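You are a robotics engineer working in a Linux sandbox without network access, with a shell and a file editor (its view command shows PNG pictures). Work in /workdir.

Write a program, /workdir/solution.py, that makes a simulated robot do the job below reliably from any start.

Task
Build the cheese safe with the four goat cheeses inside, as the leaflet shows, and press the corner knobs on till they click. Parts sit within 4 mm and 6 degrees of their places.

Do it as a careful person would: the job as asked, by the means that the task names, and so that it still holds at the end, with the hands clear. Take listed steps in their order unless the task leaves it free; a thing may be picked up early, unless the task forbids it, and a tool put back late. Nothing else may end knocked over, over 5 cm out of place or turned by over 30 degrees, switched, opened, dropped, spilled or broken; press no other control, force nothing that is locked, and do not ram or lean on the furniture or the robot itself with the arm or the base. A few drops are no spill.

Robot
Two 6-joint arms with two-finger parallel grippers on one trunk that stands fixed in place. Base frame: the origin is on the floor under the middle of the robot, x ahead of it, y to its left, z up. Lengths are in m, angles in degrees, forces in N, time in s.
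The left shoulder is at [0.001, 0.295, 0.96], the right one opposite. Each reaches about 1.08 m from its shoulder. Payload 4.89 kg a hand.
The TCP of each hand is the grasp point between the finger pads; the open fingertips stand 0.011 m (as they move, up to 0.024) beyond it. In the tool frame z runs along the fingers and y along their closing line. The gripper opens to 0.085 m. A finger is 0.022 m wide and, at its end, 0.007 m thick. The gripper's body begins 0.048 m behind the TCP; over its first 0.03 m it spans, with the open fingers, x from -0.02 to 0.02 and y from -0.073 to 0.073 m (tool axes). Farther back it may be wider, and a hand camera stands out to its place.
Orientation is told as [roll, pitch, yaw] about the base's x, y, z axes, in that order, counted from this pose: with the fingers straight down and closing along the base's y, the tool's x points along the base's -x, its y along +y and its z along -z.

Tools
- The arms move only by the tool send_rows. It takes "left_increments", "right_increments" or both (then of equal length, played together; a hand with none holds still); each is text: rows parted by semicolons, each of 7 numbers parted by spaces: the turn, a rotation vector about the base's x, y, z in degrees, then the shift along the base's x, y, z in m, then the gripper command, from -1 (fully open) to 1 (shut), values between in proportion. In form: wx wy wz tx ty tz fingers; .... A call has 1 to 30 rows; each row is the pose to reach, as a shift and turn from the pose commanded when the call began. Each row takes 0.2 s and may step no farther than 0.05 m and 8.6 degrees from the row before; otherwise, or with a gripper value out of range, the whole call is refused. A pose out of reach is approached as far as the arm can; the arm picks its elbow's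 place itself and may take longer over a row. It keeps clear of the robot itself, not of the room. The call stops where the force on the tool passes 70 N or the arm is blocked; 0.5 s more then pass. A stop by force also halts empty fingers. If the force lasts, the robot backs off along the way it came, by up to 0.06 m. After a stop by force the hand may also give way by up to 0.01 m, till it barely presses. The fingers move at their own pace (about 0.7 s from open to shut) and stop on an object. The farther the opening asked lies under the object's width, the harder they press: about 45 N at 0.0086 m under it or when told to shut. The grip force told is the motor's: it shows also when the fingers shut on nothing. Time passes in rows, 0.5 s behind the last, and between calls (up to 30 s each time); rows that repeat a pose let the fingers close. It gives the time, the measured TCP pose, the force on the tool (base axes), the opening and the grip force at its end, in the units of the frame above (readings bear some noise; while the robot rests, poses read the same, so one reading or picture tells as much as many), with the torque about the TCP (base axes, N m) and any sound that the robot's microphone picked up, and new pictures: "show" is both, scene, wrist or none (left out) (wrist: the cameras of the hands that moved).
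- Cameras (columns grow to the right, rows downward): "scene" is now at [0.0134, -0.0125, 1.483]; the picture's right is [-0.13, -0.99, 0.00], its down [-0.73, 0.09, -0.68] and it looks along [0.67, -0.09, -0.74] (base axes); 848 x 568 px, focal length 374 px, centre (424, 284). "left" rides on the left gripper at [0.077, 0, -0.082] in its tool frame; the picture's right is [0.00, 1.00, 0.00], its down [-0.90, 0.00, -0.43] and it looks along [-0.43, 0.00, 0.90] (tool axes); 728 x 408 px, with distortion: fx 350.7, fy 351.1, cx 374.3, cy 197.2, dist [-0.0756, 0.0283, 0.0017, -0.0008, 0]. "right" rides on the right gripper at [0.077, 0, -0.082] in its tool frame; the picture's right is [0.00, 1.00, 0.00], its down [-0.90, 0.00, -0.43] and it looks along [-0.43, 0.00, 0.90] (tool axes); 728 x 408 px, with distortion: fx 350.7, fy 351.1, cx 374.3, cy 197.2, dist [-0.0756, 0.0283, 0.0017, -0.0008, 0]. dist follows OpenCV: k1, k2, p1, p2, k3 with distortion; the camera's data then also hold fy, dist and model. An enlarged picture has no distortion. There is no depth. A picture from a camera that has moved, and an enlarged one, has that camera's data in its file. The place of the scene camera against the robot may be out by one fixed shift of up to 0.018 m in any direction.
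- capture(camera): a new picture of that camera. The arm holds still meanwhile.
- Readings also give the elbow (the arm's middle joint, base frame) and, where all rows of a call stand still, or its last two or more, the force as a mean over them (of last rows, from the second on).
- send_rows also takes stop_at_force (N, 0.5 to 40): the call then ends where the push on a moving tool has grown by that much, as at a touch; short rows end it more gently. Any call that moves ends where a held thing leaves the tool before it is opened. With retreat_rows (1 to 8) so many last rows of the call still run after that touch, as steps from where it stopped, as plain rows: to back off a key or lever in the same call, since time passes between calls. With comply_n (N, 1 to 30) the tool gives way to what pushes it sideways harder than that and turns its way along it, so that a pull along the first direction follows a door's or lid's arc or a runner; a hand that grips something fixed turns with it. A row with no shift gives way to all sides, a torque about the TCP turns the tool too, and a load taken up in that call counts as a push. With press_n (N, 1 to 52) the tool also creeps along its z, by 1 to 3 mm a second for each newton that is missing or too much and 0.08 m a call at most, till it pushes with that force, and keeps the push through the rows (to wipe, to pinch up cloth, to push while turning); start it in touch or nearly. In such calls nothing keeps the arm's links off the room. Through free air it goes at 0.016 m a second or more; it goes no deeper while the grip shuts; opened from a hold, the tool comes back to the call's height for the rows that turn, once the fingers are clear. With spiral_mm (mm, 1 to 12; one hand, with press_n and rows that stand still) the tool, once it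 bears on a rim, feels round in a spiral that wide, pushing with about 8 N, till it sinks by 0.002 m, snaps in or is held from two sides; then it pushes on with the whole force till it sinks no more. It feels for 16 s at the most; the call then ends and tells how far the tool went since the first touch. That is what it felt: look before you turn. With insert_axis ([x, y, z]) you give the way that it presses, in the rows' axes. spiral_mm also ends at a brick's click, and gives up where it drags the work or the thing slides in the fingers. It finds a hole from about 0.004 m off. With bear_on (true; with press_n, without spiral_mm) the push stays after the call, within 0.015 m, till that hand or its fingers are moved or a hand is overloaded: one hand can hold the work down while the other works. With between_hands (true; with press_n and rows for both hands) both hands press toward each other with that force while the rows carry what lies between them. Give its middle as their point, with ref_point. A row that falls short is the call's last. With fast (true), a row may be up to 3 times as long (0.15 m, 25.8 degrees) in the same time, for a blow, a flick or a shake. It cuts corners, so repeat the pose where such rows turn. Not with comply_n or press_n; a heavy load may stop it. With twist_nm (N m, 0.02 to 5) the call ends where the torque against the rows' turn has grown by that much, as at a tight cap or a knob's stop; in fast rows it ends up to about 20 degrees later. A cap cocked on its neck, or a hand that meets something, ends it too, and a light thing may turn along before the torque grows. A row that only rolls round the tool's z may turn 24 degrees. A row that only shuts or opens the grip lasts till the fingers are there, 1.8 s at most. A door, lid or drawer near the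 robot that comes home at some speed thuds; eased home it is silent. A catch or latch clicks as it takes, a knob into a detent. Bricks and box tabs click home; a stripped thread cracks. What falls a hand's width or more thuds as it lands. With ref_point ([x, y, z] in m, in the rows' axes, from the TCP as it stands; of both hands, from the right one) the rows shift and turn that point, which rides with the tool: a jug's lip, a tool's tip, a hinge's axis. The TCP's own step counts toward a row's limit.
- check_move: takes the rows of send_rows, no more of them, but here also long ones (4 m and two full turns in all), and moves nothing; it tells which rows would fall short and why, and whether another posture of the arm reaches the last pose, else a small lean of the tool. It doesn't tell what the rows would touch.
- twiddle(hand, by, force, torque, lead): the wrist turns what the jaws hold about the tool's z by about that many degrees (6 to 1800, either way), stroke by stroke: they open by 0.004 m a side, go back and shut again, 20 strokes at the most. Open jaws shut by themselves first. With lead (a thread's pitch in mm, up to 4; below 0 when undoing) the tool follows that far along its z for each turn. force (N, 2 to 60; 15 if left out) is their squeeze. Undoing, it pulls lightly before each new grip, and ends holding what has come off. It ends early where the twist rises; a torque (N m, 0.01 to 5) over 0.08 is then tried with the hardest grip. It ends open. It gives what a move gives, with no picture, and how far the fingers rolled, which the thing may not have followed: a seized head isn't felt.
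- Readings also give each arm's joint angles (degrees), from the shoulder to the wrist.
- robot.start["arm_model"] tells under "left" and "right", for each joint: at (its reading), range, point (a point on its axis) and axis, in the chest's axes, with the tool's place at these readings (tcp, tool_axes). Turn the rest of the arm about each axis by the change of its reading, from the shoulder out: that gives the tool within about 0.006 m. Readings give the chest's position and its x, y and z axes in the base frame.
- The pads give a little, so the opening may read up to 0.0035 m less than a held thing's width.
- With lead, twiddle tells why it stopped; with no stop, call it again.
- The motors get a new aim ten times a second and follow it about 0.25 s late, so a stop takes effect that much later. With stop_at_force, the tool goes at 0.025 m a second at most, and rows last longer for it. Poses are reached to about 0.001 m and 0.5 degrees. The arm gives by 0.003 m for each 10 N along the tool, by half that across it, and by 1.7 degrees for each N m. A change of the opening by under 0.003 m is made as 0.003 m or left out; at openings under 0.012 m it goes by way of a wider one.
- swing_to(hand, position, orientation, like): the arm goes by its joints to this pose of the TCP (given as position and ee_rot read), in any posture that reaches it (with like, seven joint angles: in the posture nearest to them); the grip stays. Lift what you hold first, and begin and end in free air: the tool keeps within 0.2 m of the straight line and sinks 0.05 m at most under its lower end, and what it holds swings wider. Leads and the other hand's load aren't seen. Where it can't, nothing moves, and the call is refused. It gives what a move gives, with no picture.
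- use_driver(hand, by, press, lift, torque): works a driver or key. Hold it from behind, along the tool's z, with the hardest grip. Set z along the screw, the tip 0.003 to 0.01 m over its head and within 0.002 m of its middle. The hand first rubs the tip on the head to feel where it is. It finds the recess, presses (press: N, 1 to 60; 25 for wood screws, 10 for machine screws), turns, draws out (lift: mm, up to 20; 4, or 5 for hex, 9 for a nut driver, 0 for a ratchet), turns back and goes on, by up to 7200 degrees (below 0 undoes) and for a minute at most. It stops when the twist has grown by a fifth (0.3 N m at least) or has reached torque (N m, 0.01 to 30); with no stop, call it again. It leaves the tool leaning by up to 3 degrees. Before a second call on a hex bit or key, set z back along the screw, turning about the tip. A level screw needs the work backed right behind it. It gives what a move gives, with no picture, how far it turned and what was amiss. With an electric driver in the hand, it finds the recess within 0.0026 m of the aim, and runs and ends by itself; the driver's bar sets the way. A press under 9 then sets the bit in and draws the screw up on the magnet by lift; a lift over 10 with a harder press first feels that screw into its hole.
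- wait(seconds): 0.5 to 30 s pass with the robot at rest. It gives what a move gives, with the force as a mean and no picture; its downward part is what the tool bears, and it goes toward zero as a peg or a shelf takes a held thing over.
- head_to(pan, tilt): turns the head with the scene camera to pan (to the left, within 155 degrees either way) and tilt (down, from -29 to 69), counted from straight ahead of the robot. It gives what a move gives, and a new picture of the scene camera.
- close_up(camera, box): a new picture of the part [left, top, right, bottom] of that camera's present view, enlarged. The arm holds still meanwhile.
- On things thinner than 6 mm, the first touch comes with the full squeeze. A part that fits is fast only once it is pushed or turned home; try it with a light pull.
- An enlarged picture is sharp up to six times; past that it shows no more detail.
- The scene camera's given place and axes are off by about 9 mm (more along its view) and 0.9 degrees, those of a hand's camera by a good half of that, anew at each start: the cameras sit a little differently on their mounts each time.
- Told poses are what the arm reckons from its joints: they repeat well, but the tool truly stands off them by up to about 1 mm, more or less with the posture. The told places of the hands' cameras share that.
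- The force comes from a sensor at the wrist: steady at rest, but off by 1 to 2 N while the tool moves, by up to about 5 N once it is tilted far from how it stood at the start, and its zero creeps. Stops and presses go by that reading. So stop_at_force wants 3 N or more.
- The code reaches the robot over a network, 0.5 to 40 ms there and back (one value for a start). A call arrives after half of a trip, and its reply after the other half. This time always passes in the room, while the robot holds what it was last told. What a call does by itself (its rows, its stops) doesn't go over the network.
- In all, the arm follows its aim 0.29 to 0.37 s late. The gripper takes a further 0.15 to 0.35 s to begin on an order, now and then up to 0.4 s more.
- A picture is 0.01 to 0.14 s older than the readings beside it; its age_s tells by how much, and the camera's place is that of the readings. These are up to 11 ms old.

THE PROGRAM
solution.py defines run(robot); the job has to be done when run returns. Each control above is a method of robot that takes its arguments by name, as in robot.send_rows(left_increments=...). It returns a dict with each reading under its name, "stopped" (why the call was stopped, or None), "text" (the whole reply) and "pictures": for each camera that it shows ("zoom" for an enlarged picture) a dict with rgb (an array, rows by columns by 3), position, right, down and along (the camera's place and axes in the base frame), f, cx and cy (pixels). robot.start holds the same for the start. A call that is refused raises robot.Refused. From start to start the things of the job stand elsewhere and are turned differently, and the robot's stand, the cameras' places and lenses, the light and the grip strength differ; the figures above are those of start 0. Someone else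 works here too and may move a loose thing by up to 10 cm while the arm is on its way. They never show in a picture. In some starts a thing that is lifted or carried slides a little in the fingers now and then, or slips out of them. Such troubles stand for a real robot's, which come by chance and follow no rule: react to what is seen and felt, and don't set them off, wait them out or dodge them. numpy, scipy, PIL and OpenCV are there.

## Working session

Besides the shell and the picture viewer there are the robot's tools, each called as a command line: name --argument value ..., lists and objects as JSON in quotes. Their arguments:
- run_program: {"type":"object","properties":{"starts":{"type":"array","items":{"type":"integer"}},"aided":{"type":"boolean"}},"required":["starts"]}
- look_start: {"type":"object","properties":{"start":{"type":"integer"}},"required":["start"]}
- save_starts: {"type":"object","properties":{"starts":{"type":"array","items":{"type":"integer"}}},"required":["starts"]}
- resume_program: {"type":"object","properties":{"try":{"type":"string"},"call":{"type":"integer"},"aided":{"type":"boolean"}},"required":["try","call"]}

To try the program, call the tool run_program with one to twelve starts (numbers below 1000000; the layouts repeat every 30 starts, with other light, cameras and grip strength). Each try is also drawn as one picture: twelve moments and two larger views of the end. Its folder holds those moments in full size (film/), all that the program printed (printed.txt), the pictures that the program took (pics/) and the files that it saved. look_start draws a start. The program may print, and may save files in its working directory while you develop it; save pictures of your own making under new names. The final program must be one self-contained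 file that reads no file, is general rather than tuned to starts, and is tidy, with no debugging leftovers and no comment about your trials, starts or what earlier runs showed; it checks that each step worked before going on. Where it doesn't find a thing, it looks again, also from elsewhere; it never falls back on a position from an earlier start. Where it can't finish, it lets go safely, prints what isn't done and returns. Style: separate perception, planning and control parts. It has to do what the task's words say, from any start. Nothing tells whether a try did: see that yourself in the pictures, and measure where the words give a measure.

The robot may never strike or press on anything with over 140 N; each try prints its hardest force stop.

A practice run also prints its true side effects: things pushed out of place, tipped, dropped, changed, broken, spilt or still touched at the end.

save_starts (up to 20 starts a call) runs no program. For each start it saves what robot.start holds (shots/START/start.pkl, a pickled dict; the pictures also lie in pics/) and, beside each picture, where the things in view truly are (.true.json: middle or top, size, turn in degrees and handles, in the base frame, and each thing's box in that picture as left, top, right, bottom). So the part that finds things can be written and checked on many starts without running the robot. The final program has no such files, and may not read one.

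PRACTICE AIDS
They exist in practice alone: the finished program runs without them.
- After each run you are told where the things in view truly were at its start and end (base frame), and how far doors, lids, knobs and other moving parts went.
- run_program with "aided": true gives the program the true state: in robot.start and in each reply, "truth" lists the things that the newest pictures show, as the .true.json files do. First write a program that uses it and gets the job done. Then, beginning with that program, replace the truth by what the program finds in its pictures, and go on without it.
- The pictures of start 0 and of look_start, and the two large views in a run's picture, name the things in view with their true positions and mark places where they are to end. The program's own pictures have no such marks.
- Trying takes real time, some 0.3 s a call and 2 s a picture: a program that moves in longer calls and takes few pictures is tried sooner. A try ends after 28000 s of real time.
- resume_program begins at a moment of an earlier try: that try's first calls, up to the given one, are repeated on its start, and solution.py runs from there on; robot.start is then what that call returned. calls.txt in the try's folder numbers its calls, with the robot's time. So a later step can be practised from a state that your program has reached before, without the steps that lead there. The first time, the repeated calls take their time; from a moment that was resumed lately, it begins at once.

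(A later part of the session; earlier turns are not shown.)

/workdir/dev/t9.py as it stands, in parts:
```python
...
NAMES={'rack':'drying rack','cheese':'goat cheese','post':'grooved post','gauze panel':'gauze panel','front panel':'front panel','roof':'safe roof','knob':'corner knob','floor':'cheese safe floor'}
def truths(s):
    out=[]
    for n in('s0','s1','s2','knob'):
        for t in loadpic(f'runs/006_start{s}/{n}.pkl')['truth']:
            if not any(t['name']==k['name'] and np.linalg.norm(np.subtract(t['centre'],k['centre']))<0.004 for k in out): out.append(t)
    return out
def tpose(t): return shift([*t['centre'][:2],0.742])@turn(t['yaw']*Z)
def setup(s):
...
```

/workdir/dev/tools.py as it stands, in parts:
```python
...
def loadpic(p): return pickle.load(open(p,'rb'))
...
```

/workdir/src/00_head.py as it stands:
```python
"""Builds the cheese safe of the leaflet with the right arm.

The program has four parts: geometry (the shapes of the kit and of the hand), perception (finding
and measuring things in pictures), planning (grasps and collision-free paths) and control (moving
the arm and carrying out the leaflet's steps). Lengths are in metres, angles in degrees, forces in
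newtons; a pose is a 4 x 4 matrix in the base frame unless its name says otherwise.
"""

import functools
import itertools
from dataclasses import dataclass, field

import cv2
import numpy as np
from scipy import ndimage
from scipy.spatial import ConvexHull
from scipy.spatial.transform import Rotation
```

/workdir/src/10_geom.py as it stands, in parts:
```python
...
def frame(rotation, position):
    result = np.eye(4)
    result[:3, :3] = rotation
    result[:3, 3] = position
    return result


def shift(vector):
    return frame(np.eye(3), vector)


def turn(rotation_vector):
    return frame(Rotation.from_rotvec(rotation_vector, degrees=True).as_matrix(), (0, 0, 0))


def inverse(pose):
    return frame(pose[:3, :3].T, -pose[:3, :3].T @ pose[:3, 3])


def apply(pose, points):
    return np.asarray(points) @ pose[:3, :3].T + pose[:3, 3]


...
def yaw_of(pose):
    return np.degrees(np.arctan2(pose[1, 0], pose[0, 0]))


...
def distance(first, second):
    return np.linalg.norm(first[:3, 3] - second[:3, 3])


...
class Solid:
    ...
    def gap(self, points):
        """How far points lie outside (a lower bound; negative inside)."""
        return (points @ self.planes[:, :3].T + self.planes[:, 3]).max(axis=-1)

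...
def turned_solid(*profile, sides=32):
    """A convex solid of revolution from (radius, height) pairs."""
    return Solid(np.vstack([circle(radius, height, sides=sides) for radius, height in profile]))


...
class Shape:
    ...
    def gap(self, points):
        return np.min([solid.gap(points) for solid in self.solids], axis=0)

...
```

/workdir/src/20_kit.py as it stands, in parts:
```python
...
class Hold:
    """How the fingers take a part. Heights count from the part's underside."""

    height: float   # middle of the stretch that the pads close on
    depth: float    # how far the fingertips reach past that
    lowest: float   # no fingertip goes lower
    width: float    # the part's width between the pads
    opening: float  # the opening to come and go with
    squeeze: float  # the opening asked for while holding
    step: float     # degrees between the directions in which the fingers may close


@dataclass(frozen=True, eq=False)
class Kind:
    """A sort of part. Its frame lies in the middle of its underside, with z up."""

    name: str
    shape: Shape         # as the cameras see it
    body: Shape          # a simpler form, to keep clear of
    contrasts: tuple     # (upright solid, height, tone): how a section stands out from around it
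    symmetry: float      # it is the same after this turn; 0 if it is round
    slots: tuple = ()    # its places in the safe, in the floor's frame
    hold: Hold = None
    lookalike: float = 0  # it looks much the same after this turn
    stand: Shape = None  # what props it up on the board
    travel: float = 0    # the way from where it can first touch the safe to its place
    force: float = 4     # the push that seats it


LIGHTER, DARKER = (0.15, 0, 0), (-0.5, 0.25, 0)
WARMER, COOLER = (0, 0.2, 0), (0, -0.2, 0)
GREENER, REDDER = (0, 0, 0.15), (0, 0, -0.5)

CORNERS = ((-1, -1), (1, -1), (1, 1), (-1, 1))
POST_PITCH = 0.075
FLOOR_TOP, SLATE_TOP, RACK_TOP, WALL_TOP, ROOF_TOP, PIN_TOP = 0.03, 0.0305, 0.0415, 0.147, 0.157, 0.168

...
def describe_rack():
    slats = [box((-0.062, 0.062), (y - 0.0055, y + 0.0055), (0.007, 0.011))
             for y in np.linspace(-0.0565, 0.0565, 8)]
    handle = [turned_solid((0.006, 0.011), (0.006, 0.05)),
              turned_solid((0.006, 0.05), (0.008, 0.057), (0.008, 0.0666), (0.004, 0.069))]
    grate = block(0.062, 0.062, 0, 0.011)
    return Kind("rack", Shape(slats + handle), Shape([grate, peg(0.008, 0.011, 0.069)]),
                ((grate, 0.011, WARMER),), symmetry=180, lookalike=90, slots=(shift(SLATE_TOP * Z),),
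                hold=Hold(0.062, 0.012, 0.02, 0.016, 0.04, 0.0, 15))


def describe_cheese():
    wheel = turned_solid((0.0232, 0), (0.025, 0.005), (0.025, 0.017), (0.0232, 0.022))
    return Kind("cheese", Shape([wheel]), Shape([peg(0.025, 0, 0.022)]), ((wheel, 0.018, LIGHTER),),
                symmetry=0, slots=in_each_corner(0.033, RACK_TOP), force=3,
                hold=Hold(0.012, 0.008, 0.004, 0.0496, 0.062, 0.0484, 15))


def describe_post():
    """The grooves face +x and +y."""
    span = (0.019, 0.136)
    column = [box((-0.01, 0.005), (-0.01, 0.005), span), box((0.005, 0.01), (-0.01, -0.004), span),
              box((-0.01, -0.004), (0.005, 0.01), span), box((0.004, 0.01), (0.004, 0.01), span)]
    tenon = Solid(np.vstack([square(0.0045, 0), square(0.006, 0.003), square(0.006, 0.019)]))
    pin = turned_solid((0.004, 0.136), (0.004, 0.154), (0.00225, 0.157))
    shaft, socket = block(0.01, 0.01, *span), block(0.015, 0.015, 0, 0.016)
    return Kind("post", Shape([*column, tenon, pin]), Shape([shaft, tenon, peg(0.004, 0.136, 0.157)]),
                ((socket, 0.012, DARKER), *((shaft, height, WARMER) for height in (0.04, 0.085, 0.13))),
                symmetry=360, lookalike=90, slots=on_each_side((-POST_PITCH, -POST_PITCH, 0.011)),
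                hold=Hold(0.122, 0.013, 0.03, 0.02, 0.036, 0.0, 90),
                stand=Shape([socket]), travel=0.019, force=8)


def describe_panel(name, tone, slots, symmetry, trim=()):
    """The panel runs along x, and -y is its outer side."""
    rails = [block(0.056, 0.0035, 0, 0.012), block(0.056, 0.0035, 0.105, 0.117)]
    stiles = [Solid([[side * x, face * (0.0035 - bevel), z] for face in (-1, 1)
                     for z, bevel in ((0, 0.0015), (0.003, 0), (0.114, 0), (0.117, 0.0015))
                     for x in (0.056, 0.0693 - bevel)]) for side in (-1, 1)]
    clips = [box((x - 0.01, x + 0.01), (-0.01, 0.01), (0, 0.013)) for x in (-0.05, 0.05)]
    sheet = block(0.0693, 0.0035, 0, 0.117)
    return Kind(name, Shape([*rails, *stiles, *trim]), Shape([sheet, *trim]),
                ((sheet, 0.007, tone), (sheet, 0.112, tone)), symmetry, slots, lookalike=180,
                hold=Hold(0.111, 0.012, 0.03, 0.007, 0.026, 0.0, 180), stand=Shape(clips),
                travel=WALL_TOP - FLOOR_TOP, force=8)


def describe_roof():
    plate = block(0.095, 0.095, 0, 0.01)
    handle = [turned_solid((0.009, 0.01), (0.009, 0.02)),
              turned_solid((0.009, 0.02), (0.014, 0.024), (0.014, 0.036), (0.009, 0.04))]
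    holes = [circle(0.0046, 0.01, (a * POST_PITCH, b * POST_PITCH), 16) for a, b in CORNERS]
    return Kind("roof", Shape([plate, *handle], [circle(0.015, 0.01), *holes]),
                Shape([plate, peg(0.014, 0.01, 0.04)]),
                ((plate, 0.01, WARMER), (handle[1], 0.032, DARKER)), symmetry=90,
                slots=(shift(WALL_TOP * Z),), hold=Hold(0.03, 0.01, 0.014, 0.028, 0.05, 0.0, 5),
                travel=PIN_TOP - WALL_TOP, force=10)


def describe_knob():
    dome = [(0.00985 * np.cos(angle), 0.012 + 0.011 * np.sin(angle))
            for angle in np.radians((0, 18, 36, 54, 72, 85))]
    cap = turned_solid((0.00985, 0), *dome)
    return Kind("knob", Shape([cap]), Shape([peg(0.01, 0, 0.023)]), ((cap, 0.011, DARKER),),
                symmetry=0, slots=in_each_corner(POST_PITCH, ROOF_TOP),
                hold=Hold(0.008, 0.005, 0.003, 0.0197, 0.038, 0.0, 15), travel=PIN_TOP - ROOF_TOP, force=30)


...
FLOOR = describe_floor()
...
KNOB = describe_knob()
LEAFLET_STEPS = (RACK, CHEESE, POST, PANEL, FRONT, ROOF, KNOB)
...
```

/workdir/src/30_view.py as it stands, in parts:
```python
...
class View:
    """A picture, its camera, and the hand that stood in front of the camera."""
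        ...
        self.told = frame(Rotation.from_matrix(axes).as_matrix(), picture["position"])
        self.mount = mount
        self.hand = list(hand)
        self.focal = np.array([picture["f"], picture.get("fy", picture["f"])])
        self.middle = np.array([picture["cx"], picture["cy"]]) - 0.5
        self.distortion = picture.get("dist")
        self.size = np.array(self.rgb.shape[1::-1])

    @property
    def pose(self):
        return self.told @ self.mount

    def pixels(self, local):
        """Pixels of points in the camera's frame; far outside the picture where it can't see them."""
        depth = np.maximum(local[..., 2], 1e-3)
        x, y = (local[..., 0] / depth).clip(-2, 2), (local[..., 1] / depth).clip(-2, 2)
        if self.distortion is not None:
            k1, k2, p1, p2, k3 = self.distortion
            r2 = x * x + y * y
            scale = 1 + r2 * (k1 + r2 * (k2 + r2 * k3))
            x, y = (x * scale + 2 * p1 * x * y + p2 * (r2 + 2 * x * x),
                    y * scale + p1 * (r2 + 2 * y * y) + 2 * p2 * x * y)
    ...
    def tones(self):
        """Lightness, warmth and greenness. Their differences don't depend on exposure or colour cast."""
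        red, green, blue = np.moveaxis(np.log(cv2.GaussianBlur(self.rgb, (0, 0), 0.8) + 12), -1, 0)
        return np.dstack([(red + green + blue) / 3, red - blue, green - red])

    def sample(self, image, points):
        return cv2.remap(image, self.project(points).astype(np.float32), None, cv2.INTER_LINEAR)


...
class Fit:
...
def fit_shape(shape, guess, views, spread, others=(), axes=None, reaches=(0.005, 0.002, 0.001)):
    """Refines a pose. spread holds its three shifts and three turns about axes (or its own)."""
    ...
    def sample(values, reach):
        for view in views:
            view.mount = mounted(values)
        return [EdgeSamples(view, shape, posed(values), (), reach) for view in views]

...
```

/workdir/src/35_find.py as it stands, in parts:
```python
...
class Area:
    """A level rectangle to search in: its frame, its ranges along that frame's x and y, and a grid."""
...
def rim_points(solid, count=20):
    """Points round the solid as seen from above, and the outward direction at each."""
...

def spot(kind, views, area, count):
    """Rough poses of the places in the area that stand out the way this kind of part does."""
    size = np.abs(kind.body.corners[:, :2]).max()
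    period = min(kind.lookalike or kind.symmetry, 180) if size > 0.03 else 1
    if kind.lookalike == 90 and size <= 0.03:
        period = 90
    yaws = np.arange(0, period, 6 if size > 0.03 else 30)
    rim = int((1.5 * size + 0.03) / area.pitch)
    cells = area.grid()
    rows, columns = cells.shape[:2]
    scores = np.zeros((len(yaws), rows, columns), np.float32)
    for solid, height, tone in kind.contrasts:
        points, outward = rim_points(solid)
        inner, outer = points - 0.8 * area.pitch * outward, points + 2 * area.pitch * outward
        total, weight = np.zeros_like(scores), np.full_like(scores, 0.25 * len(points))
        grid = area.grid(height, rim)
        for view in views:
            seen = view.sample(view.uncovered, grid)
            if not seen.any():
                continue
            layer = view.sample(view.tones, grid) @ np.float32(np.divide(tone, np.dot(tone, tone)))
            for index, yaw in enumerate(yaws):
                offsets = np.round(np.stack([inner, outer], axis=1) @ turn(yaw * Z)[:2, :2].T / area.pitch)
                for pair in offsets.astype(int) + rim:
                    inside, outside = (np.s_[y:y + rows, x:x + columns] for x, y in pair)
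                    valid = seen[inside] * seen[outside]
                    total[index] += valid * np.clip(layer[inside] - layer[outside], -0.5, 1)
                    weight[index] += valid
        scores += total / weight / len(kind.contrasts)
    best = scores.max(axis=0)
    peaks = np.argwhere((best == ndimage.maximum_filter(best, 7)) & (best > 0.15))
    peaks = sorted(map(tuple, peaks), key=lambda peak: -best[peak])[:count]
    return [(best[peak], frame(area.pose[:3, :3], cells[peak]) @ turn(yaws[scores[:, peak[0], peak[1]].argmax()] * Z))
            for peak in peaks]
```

View /workdir/view/m1.png

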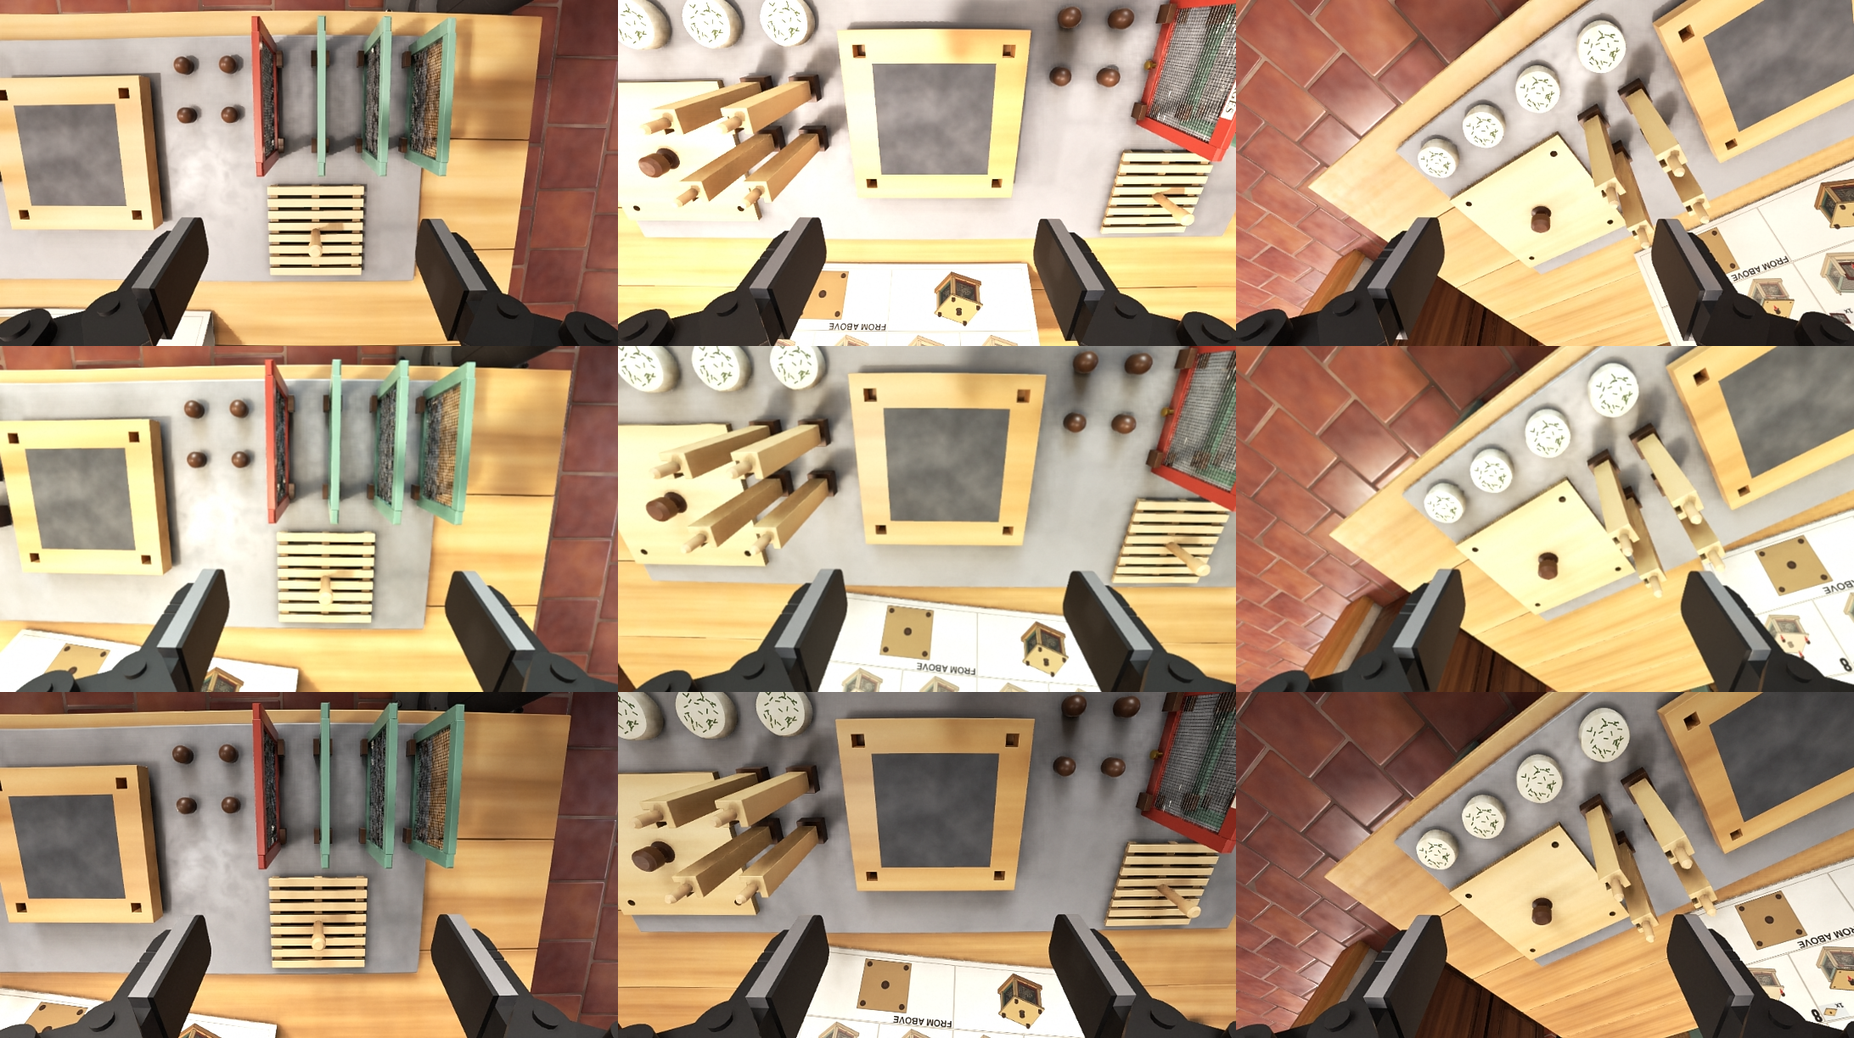

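```bash
cd /workdir; sed -i 's/Lightness, warmth and greenness/Lightness, yellowness and greenness/; s/return np.dstack(\[(red + green + blue) \/ 3, red - blue, green - red\])/return np.dstack([(red + green + blue) \/ 3, (red + green) \/ 2 - blue, green - red])/' src/30_view.py
sed -i 's/^WARMER, COOLER = .*/YELLOWER, GREYER = (0, 0.1, 0), (0, -0.1, 0)/; s/WARMER/YELLOWER/g; s/COOLER/GREYER/g; s/^LIGHTER, DARKER = .*/LIGHTER, DARKER = (0.12, 0, 0), (-0.5, 0.15, 0)/' src/20_kit.py
cat >> src/35_find.py <<'E'
def measure(kind, guess, views, others, doubt=0.003):
    """Fits a part that stands level, within about doubt of the guess, and tells which way it faces."""
    swing = np.degrees(doubt / np.abs(kind.body.corners[:, :2]).max()) if kind.symmetry else 0
    reaches = [reach for reach in (0.012, 0.006, 0.003, 0.0015, 0.001) if reach <= 2 * doubt]
    spread = (doubt, doubt, 0.0005, 0, 0, min(swing, 8))
    fits = []
    for angle in np.arange(0, kind.symmetry, kind.lookalike) if kind.lookalike else (0,):
        fits.append(fit_shape(kind.shape, guess @ turn(angle * Z), views, spread, others, reaches=reaches))
    return max(fits, key=lambda fit: fit.evidence)


E
cat > dev/t10.py <<'E'
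exec(open('dev/t9.py').read().split("if __name__")[0])
for s in range(101,107):
    tr,F,vs,M,q=setup(s); print(s)
    for kind in LEAFLET_STEPS:
        t0=time.time(); c=spot(kind,vs,Area(F,(-.47,.47),(-.17,.2)),14)
        T=[tpose(t) for t in tr if t['name']==NAMES[kind.name]]
        if kind is KNOB: T=[F@shift([u,v,0]) for u in(-.14,-.195) for v in(-.107,-.047)]
        out=[]
        for sc,p in c:
            f=measure(kind,p,vs,[(FLOOR.body,F)],0.004); d=min(distance(f.pose,t) for t in T); t=min(T,key=lambda t:distance(f.pose,t))
            out.append((f.quality,'[%.2f %.2f %.0f %.0f°]'%(sc,f.quality,1000*d,yaw_of(inverse(t)@f.pose)) if d<0.008 else '%.2f/%.2f'%(sc,f.quality)))
        out.sort(reverse=True)
        print('  %-6s %.1fs'%(kind.name[:6],time.time()-t0),' '.join(o[1] for o in out[:9]))
E
python dev/t10.py
```

```text
101
  rack   1.2s [0.83 0.78 1 0°] 0.57/0.68 0.57/0.67 0.56/0.62 0.56/0.58 0.56/0.55 0.49/0.52 0.53/0.48 0.46/0.41
  cheese 0.2s [0.88 0.76 1 0°] [0.80 0.73 0 0°] [0.88 0.70 1 0°] [0.85 0.69 1 0°] 0.54/0.68 0.55/0.66 0.51/0.64 0.56/0.54 0.55/0.54
  post   1.3s [0.39 0.91 2 -1°] [0.42 0.86 2 -1°] 0.34/0.57 [0.32 0.57 2 -15°] 0.29/0.56 0.30/0.55 0.33/0.55 [0.36 0.53 2 50°] 0.34/0.52
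  gauze  0.5s [0.75 0.91 1 -0°] 0.70/0.86 0.68/0.85 0.56/0.76 [0.72 0.72 4 0°] 0.67/0.66 0.65/0.65 0.65/0.63 0.63/0.63
  front  0.9s [0.68 0.81 6 -0°] 0.24/0.62 0.26/0.58 0.30/0.58 0.26/0.57 0.27/0.57 0.25/0.57 0.29/0.56 0.31/0.56
  roof   0.5s [0.57 0.82 1 0°] 0.44/0.52 0.30/0.44 0.40/0.43 0.40/0.42 0.35/0.42 0.31/0.41 0.38/0.41 0.36/0.41
  knob   0.2s [0.86 1.00 0 0°] [0.81 1.00 0 0°] [0.83 0.98 0 0°] [0.85 0.96 0 0°] 0.72/0.70 0.62/0.65 0.56/0.60 0.64/0.54 0.60/0.47
102
  rack   1.1s [0.69 0.77 2 0°] 0.54/0.68 0.48/0.66 0.54/0.66 0.53/0.62 0.46/0.53 0.45/0.50 0.49/0.48 0.51/0.45
  cheese 0.2s [0.80 0.88 1 0°] [0.79 0.78 1 0°] [0.81 0.78 2 0°] [0.79 0.74 1 0°] 0.57/0.68 0.68/0.66 0.62/0.61 0.57/0.56 0.61/0.55
  post   1.4s [0.44 0.96 1 -0°] [0.43 0.92 1 0°] [0.48 0.85 1 0°] 0.40/0.62 0.32/0.58 0.33/0.56 [0.40 0.48 1 -23°] 0.34/0.47 0.30/0.45
  gauze  0.5s [0.74 0.94 1 0°] 0.73/0.91 0.73/0.90 [0.73 0.87 1 0°] [0.72 0.84 0 0°] 0.68/0.74 0.44/0.71 0.65/0.67 0.64/0.61
  front  0.8s [0.64 0.80 4 0°] 0.62/0.74 0.62/0.69 0.61/0.68 0.52/0.67 0.46/0.59 0.38/0.58 0.29/0.38 0.29/0.36
  roof   0.5s [0.49 0.83 1 0°] 0.39/0.64 0.42/0.48 0.47/0.48 0.37/0.46 0.42/0.46 0.34/0.44 0.31/0.42 0.30/0.42
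  knob   0.2s [0.88 1.00 1 0°] [0.78 0.98 1 0°] [0.84 0.96 1 0°] [0.88 0.96 1 0°] 0.77/0.77 0.57/0.66 0.60/0.62 0.75/0.61 0.78/0.61
103
  rack   1.1s [0.82 0.79 1 -0°] 0.59/0.66 0.52/0.64 0.54/0.61 0.56/0.58 0.48/0.56 0.50/0.52 0.46/0.46 0.62/0.46
  cheese 0.2s [0.87 0.72 2 0°] [0.88 0.70 1 0°] [0.77 0.70 1 0°] [0.87 0.67 1 0°] 0.53/0.57 0.57/0.53 0.54/0.51 0.54/0.47 0.57/0.46
  post   1.4s 0.41/0.59 0.36/0.51 0.37/0.50 0.32/0.50 0.30/0.48 0.36/0.48 0.33/0.47 0.35/0.46 0.30/0.43
  gauze  0.5s [0.73 0.88 2 -0°] [0.65 0.77 2 -0°] 0.70/0.76 [0.72 0.76 5 -0°] 0.69/0.72 0.60/0.65 0.61/0.59 0.56/0.56 0.52/0.55
  front  0.9s [0.70 0.75 5 0°] 0.66/0.65 0.33/0.59 0.32/0.59 0.28/0.59 0.31/0.56 0.25/0.47 0.27/0.45 0.24/0.44
  roof   0.5s [0.54 0.79 1 0°] 0.46/0.47 0.35/0.42 0.41/0.41 0.32/0.41 0.37/0.40 0.33/0.39 0.37/0.38 0.37/0.38
  knob   0.2s 0.68/0.68 0.60/0.57 [0.68 0.55 7 0°] 0.72/0.55 0.68/0.49 0.67/0.49 0.68/0.48 0.61/0.47 [0.79 0.45 7 0°]
104
  rack   1.1s [0.74 0.78 2 -0°] 0.61/0.69 0.50/0.62 0.56/0.59 0.50/0.54 0.47/0.51 0.65/0.49 0.49/0.48 0.50/0.44
  cheese 0.2s [0.85 0.72 2 0°] [0.80 0.64 2 0°] [0.85 0.64 2 0°] [0.86 0.63 1 0°] 0.54/0.56 0.55/0.53 0.51/0.52 0.53/0.48 0.54/0.46
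  post   1.4s [0.39 0.95 2 -0°] [0.40 0.85 2 -1°] [0.35 0.84 2 1°] 0.31/0.54 0.36/0.49 0.30/0.48 0.34/0.48 [0.39 0.46 4 -38°] 0.37/0.45
  gauze  0.5s [0.62 0.92 1 -0°] [0.71 0.89 1 -0°] 0.65/0.83 0.68/0.75 [0.72 0.71 7 0°] 0.52/0.64 0.51/0.61 0.53/0.61 0.51/0.59
  front  0.9s [0.65 0.80 6 -0°] 0.64/0.71 0.25/0.61 0.24/0.59 0.25/0.59 0.25/0.58 0.26/0.55 0.24/0.55 0.24/0.53
  roof   0.5s [0.54 0.82 2 0°] 0.38/0.53 0.38/0.51 0.36/0.48 0.50/0.46 0.33/0.45 0.36/0.44 0.33/0.39 0.43/0.38
  knob   0.2s [0.86 1.00 1 0°] [0.82 1.00 1 0°] [0.81 0.98 1 0°] [0.82 0.96 1 0°] 0.74/0.75 0.65/0.71 0.63/0.70 0.73/0.55 0.74/0.54
105
  rack   1.2s [0.79 0.79 1 -0°] 0.53/0.65 0.56/0.63 0.54/0.62 0.52/0.58 0.42/0.58 0.52/0.57 0.51/0.46 0.42/0.45
  cheese 0.2s [0.88 0.76 1 0°] [0.88 0.68 2 0°] [0.78 0.63 1 0°] [0.86 0.62 2 0°] 0.54/0.55 0.56/0.54 0.56/0.46 0.53/0.43 0.55/0.43
  post   1.6s [0.37 0.85 2 -2°] [0.42 0.80 2 -1°] [0.33 0.53 1 73°] 0.33/0.51 0.30/0.50 [0.36 0.49 4 57°] 0.30/0.47 0.29/0.47 0.27/0.45
  gauze  0.6s [0.73 0.86 2 -1°] [0.72 0.83 2 -1°] [0.68 0.80 1 -0°] 0.67/0.78 0.67/0.75 0.63/0.74 0.63/0.66 0.67/0.65 0.63/0.65
  front  0.9s [0.69 0.76 4 -0°] 0.61/0.67 0.67/0.66 0.65/0.65 0.28/0.54 0.27/0.53 0.29/0.52 0.28/0.51 0.28/0.51
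  roof   0.5s [0.56 0.82 1 -0°] 0.45/0.52 0.30/0.46 0.32/0.44 0.33/0.43 0.29/0.41 0.36/0.40 0.35/0.39 0.29/0.39
  knob   0.2s [0.81 0.98 1 0°] [0.81 0.98 1 0°] [0.80 0.92 1 0°] 0.55/0.76 0.71/0.61 0.63/0.59 0.67/0.53 0.55/0.49 0.54/0.47
106
  rack   1.2s [0.83 0.76 2 0°] 0.54/0.62 0.55/0.61 0.59/0.60 0.51/0.58 0.57/0.55 0.63/0.53 0.54/0.42 0.51/0.42
  cheese 0.2s [0.84 0.86 1 0°] [0.87 0.84 1 0°] [0.80 0.82 1 0°] [0.80 0.82 1 0°] [0.80 0.82 1 0°] [0.80 0.81 1 0°] [0.85 0.80 1 0°] [0.85 0.80 1 0°] [0.85 0.80 1 0°]
  post   1.4s [0.45 0.95 1 -0°] [0.37 0.85 1 2°] [0.40 0.71 1 92°] 0.29/0.61 0.32/0.60 0.33/0.58 [0.38 0.58 3 143°] 0.39/0.52 0.30/0.52
  gauze  0.5s [0.74 0.92 0 0°] [0.74 0.88 1 0°] [0.70 0.87 1 0°] 0.74/0.78 [0.74 0.77 6 0°] 0.69/0.76 0.69/0.76 0.75/0.75 0.66/0.75
  front  0.9s [0.71 0.82 5 -180°] 0.68/0.78 0.69/0.76 0.64/0.74 0.60/0.74 0.55/0.72 0.30/0.70 0.30/0.67 0.29/0.62
  roof   0.5s [0.56 0.85 1 0°] 0.37/0.68 0.39/0.64 0.50/0.53 0.36/0.49 0.35/0.48 0.33/0.47 0.34/0.45 0.37/0.45
  knob   0.2s [0.86 1.00 0 0°] [0.85 1.00 1 0°] [0.85 1.00 1 0°] [0.82 0.98 0 0°] 0.70/0.71 0.60/0.69 0.59/0.65 0.69/0.65 0.77/0.59
```

```bash
cd /workdir; ls runs/007_start0/pics | head -12; cat runs/007_start0/pics/002*.json; df -h /workdir | tail -1; du -sh runs/*; head -c 1500 runs/007_start0/printed.txt
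```

```text
000_left.json
000_left.png
000_right.json
000_right.png
000_scene.json
000_scene.png
002_scene.json
002_scene.png
003_zoom.json
003_zoom.png
005_right.json
005_right.png
{"position": [0.0133, -0.0125, 1.483], "right": [-0.1255, -0.9921, 0.0], "down": [-0.7301, 0.0923, -0.6771], "along": [0.6717, -0.085, -0.7359], "f": 373.5, "cx": 424.0, "cy": 284.0, "age_s": 0.093}/dev/vda        252G  1.9G   80G   3% /
30M	runs/003_start0
51M	runs/004_start0
46M	runs/005_start0
29M	runs/006_start101
28M	runs/006_start102
28M	runs/006_start103
28M	runs/006_start104
29M	runs/006_start105
28M	runs/006_start106
63M	runs/007_start0
 5/2.3 e [-0.2 -0.3 -0.3] [-0.2 -0.   0.1] F [-0.1, 0.4, -0.1] M [-0.04, -0.02, -0.02] w 0.0851 0.0 el 110.0  
['stopped', 'text', 'taken', 'truth', 'pictures']
to rack 11/6.9 e [-0.   0.2  0.5] [0.1 0.1 0.1] F [0.4, 0.5, 0.3] M [-0.07, 0.04, 0.02] w 0.04 0.0 el 68.8  
 4/1.7 e [ 0.2  0.3 -0.1] [0.1 0.1 0.1] F [-0.1, 0.2, 0.1] M [0.0, -0.02, 0.0] w 0.04 0.1 el 71.5  
grip 7/1.5 e [ 0.2  0.3 -0.1] [ 0.  -0.   0.1] F [0.0, 0.0, 0.3] M [-0.01, -0.03, 0.0] w 0.0155 45.2 el 71.5  
 12/2.8 e [-0.4 -0.2  0.1] [0.1 0.1 0.1] F [0.6, 0.5, -0.5] M [-0.08, 0.08, 0.0] w 0.0155 44.9 el 66.4  
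down 6/1.6 e [-0.1 -0.1  3.5] [ 0.  -0.   0.1] F [0.1, 0.4, 0.5] M [-0.08, -0.06, -0.01] w 0.0155 44.6 el 66.8 stopped in row 1 (right hand): the force on the tool changed by as much as was asked; the commanded pose now lies on the row's line, as far along as the tool got ["stopped in row 1 (right hand): the force on the tool changed by as much as was asked; the commanded pose now lies on the row's line, as far along as the tool got"]
[-0.1 -0.1 -0.5]
open 6/1.3 e [0. 0. 0.] [0. 0. 0.] F [0.0, 0.2, 0.1] M [-0.01, -0.02, 0.0] w 0.04 0.1 el 66.8  
 4/1.3 e [-0.3  0.  -0.1] [0.  0.  0.1] F [0.4, 0.6, -0.6] M [-0.1, 0.05, -0.02] w 0.0699 0.1 el 58.4  
    T drying rack [-0.0014 -0.0014  0.064 ] -45.0 0 [0.124, 0.124, 0.069]
to cheese 8/2.8 e [-0.   0.   0.2] [-0.   0.1  0.1] F [0.7, 0.5, 0.0] M [-0.08, 0.1, -0.01] w 0.0699 0.0 el 63.1  
 4/1.5 e [0.1 0.1 0.5] [ 0.  -0.   0.1] F [0.2, 0.2, -0.1] M [-0.03, 
```

```bash
cd /workdir; python - <<'E'
s=open('src/20_kit.py').read()
s=s.replace("""((sheet, 0.007, tone), (sheet, 0.112, tone)), symmetry""","""((sheet, 0.007, tone), (sheet, 0.112, tone), *((stile, 0.06, tone) for stile in stiles)),
                symmetry""")
s=s.replace("wheel = turned_solid((0.0232, 0), (0.025, 0.005), (0.025, 0.017), (0.0232, 0.022))","wheel = turned_solid((0.0232, 0), (0.025, 0.005), (0.025, 0.017), (0.0235, 0.0213), (0.0231, 0.0218),\n                         (0.0225, 0.022))")
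s=s.replace("""    step: float     # degrees between the directions in which the fingers may close
""","""    step: float     # degrees between the directions in which the fingers may close
    lean: float     # the hand may lean this far from upright, about the closing line
""")
s=s.replace("0.04, 0.0, 15))","0.04, 0.0, 15, 30))").replace("0.0484, 15))","0.0484, 15, 45))").replace("0.036, 0.0, 90)","0.036, 0.0, 90, 30)").replace("0.026, 0.0, 180)","0.026, 0.0, 180, 25)").replace("0.05, 0.0, 5)","0.05, 0.0, 5, 60)").replace("0.038, 0.0, 15)","0.038, 0.0, 15, 25)")
s=s.replace('''    force: float = 4     # the push that seats it
''','''    force: float = 4     # the push that seats it

    @property
    def half_width(self):
        return np.abs(self.body.corners[:, :2]).max()

    @property
    def height(self):
        return self.body.corners[:, 2].max()
''')
open('src/20_kit.py','w').write(s)
s=open('src/35_find.py').read()
s=s[:s.index('def spot')]+'''def spot(kind, views, area, count):
    """Places in the area that stand out the way this kind of part does, as (contrast, rough pose)."""
    period = min(kind.lookalike or kind.symmetry, 180)
    yaws = np.arange(0, period, 6 if kind.half_width > 0.03 else 30) if period else (0,)
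    rim = int((1.5 * kind.half_width + 0.03) / area.pitch)
    cells = area.grid()
    rows, columns = cells.shape[:2]
    scores = np.zeros((len(yaws), rows, columns), np.float32)
    for solid, height, tone in kind.contrasts:
        points, outward = rim_points(solid)
        pairs = np.stack([points - 0.8 * area.pitch * outward, points + 2 * area.pitch * outward], axis=1)
        total, weight = np.zeros_like(scores), np.full_like(scores, 0.25 * len(points))
        grid = area.grid(height, rim)
        for view in views:
            seen = view.sample(view.uncovered, grid)
            layer = view.sample(view.tones, grid) @ np.float32(np.divide(tone, np.dot(tone, tone)))
            for index, yaw in enumerate(yaws):
                for pair in np.round(pairs @ turn(yaw * Z)[:2, :2].T / area.pitch).astype(int) + rim:
                    inside, outside = (np.s_[y:y + rows, x:x + columns] for x, y in pair)
                    valid = seen[inside] * seen[outside]
                    total[index] += valid * np.clip(layer[inside] - layer[outside], -0.5, 1)
                    weight[index] += valid
        scores += total / weight / len(kind.contrasts)
    best, best_yaw = scores.max(axis=0), np.take(yaws, scores.argmax(axis=0))
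    peaks = np.argwhere((best == ndimage.maximum_filter(best, 7)) & (best > 0.2))
    return [(best[peak], frame(area.pose[:3, :3], cells[peak]) @ turn(best_yaw[peak] * Z))
            for peak in sorted(map(tuple, peaks), key=lambda peak: -best[peak])[:count]]


def measure(kind, guess, views, others, doubt=0.003, turns=(0,)):
    """The best fit of a part that stands level near the guess, turned by one of the given angles."""
    swing = min(8, np.degrees(doubt / kind.half_width)) if kind.symmetry else 0
    reaches = [reach for reach in (0.012, 0.006, 0.003, 0.0015, 0.001) if reach <= 2 * doubt]
    return max((fit_shape(kind.shape, guess @ turn(angle * Z), views, (doubt, doubt, 0.0005, 0, 0, swing),
                          others, reaches=reaches) for angle in turns), key=lambda fit: fit.evidence)


def measure_facing(kind, guess, views, others):
    """As measure, for a part that may face another way than it seemed to."""
    turns = np.arange(0, kind.symmetry, kind.lookalike) if kind.lookalike else (0,)
    return measure(kind, guess, views, others, 0.001, turns)


def overlaps(kind, pose, bodies):
    points = apply(pose, kind.body.skin)
    return any(shape.gap(apply(inverse(other), points)).min() < -0.0025 for shape, other in bodies)


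def find(kind, count, views, area, others):
    """The poses of up to count parts of a kind in the area, where the other bodies stand already."""
    others, poses = list(others), []
    turns = (-30, 0, 30) if kind.symmetry and kind.half_width < 0.03 else (0,)
    candidates = [(contrast, measure(kind, guess, views, others, 0.004, turns))
                  for contrast, guess in spot(kind, views, area, 8 + 4 * count)]
    while len(poses) < count:
        candidates = [(contrast, measure(kind, fit.pose, views, others, 0.002))
                      for contrast, fit in candidates if not overlaps(kind, fit.pose, others)]
        candidates = [(contrast, fit) for contrast, fit in candidates if fit.length > 40 and fit.quality > 0.5]
        if not candidates:
            break
        contrast, fit = max(candidates, key=lambda candidate: candidate[0] + candidate[1].quality)
        fit = measure_facing(kind, fit.pose, views, others)
        note("found", kind.name, contrast, fit.quality, fit.length)
        if not fit.convincing:
            break
        poses.append(fit.pose)
        others.append((kind.body, fit.pose))
    return poses


def find_floor(view):
    """The pose of the safe's floor in a picture of the whole table, or None."""
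    fits = []
    for height in np.arange(0.55, 0.96, 0.05):
        area = Area(shift(height * Z), (0.3, 1.2), (-0.8, 0.8), 0.007)
        for contrast, guess in spot(FLOOR, [view], area, 2):
            fit = fit_shape(FLOOR.shape, guess, [view], (0.03, 0.03, 0.03, 0, 0, 5), reaches=(0.012, 0.006, 0.003))
            if contrast > 0.45 and fit.quality > 0.7:
                fits.append((contrast + fit.quality, fit.pose))
    return max(fits, key=lambda pair: pair[0])[1] if fits else None


def find_board(view, floor):
    """The grey board under the kit. Its x runs along it, and its front, at -y, is toward the robot."""
    area = Area(floor, (-0.65, 0.65), (-0.65, 0.65), 0.005)
    grid = area.grid()
    slate = Area(floor, (-0.04, 0.04), (-0.04, 0.04), 0.01).grid(SLATE_TOP)
    tint = view.sample(view.tones, grid) - np.median(view.sample(view.tones, slate), axis=(0, 1))
    grey = (np.abs(tint[..., 1:]) < (0.12, 0.08)).all(axis=2) & (view.sample(view.uncovered, grid) > 0)
    patches, _ = ndimage.label(ndimage.binary_opening(grey, np.ones((3, 3))))
    near = np.abs(apply(inverse(floor), grid)[..., :2]).max(axis=2) < 0.15
    points = grid[np.isin(patches, patches[near & (patches > 0)])]
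    boards = []
    for angle in (0, 90, 180, 270):
        pose = floor @ turn(angle * Z)
        (left, front), (right, back) = np.percentile(apply(inverse(pose), points)[:, :2], (0.5, 99.5), axis=0)
        if right - left >= back - front and pose[:2, 1] @ pose[:2, 3] >= 0:
            boards.append(Area(pose, (left, right), (front, back)))
    return boards[0]


'''
open('src/35_find.py','w').write(s)
s=open('src/30_view.py').read()
s=s.replace('''    @property
    def evidence(self):''','''    @property
    def convincing(self):
        return self.quality > 0.6 and self.length > 40

    @property
    def evidence(self):''')
open('src/30_view.py','w').write(s)
E
cat >> dev/tools.py <<'E'
NOTES=[]
def note(*a): NOTES.append(a)
E
cat > dev/t11.py <<'E'
exec(open('dev/t9.py').read().split("if __name__")[0])
pics=[(s,loadpic(f'shots/{s}/start.pkl')['pictures']['scene'],json.load(open(f'shots/{s}/pics/000_scene.true.json'))['things']) for s in range(30)]
pics+=[(s,loadpic(f'runs/006_start{s}/scene.pkl'),truths(s)) for s in range(101,107)]
for s,p,tr in pics:
    v=View(p); t0=time.time(); f=find_floor(v); T=[tpose(t) for t in tr if 'floor' in t['name']]
    if f is None: print(s,'none',len(T)); continue
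    b=find_board(v,f)
    print(s,'%.1fs'%(time.time()-t0),((f[:3,3]-T[0][:3,3])*1000).round(0) if T else None,round(yaw_of(b.pose),1),np.round(b.xs,3),np.round(b.ys,3))
E
python dev/t11.py
```

```text
0 0.5s [  7. -19.  28.] -44.8 [-0.225  0.435] [-0.145  0.18 ]
1 0.5s [14. -7. 18.] -44.7 [-0.425  0.438] [-0.145  0.185]
2 0.5s [ 4. -1. 18.] -45.5 [-0.23   0.435] [-0.145  0.18 ]
3 0.5s [-16.  -5.   3.] -44.6 [-0.415  0.43 ] [-0.145  0.18 ]
4 0.5s [22. 24. 26.] -44.8 [-0.395  0.43 ] [-0.15   0.185]
5 0.4s [ -5. -10.  25.] -45.4 [-0.23  0.43] [-0.145  0.18 ]
6 0.4s [ 15. -10.  -4.] -45.8 [-0.23  0.43] [-0.145  0.18 ]
7 0.5s [15.  1.  2.] -44.7 [-0.44   0.425] [-0.15  0.18]
8 0.5s [ 7.  3. -2.] -46.2 [-0.23   0.425] [-0.145  0.18 ]
9 0.4s [13. 15.  3.] -45.4 [-0.419  0.43 ] [-0.15  0.18]
10 0.5s [  0. -15.   7.] -45.9 [-0.435  0.635] [-0.145  0.65 ]
11 0.5s [10. -8. 24.] -44.3 [-0.225  0.435] [-0.145  0.18 ]
12 0.5s [  8. -21.   0.] -44.6 [-0.41  0.44] [-0.145  0.18 ]
13 0.5s [  4. -11.  10.] -45.5 [-0.23   0.435] [-0.145  0.18 ]
14 0.5s [18. -6. 10.] -44.6 [-0.415  0.44 ] [-0.145  0.18 ]
15 0.5s [  8. -10. -16.] -45.8 [-0.23   0.425] [-0.145  0.18 ]
16 0.4s [35. -2. -1.] -46.0 [-0.445  0.43 ] [-0.15   0.185]
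17 0.5s [-12. -15.   3.] -45.7 [-0.413  0.43 ] [-0.145  0.18 ]
18 0.5s [  4.  20. -11.] -45.3 [-0.44   0.425] [-0.145  0.18 ]
19 0.5s [ 3. -1. 21.] -44.9 [-0.23   0.445] [-0.145  0.18 ]
20 0.5s [15.  0. 24.] -44.4 [-0.23  0.44] [-0.145  0.185]
21 0.5s [ -8. -25.  19.] -45.6 [-0.425  0.445] [-0.145  0.175]
22 0.5s [ 5. 17. 25.] -45.5 [-0.435  0.645] [-0.275  0.18 ]
23 0.5s [ 4. 17. 21.] -45.0 [-0.23   0.435] [-0.145  0.18 ]
24 0.5s [ 16. -11. -14.] -45.2 [-0.445  0.435] [-0.15  0.18]
25 0.5s [ 11.  -2. -15.] -44.8 [-0.23  0.43] [-0.145  0.18 ]
26 0.5s [-17. -20. -14.] -46.4 [-0.415  0.42 ] [-0.145  0.18 ]
27 0.5s [ 21.  -3. -19.] -42.8 [-0.445  0.43 ] [-0.145  0.18 ]
28 0.5s [ -4. -29. -20.] -46.2 [-0.23   0.425] [-0.145  0.18 ]
29 0.5s [ 1.  2. 11.] -45.3 [-0.387  0.44 ] [-0.145  0.645]
101 0.5s [-13.  -3.   1.] -43.8 [-0.424  0.435] [-0.145  0.18 ]
102 0.5s [17. -1. 16.] -44.2 [-0.415  0.585] [-0.18  0.18]
103 0.4s [15. 20.  4.] -44.1 [-0.23  0.45] [-0.15  0.18]
104 0.5s [-5. -7. 17.] -45.7 [-0.41  0.45] [-0.15   0.185]
105 0.5s [21. 11. 22.] -45.4 [-0.23   0.435] [-0.145  0.18 ]
106 0.5s [11.  7. -6.] -44.6 [-0.23  0.43] [-0.145  0.18 ]
```

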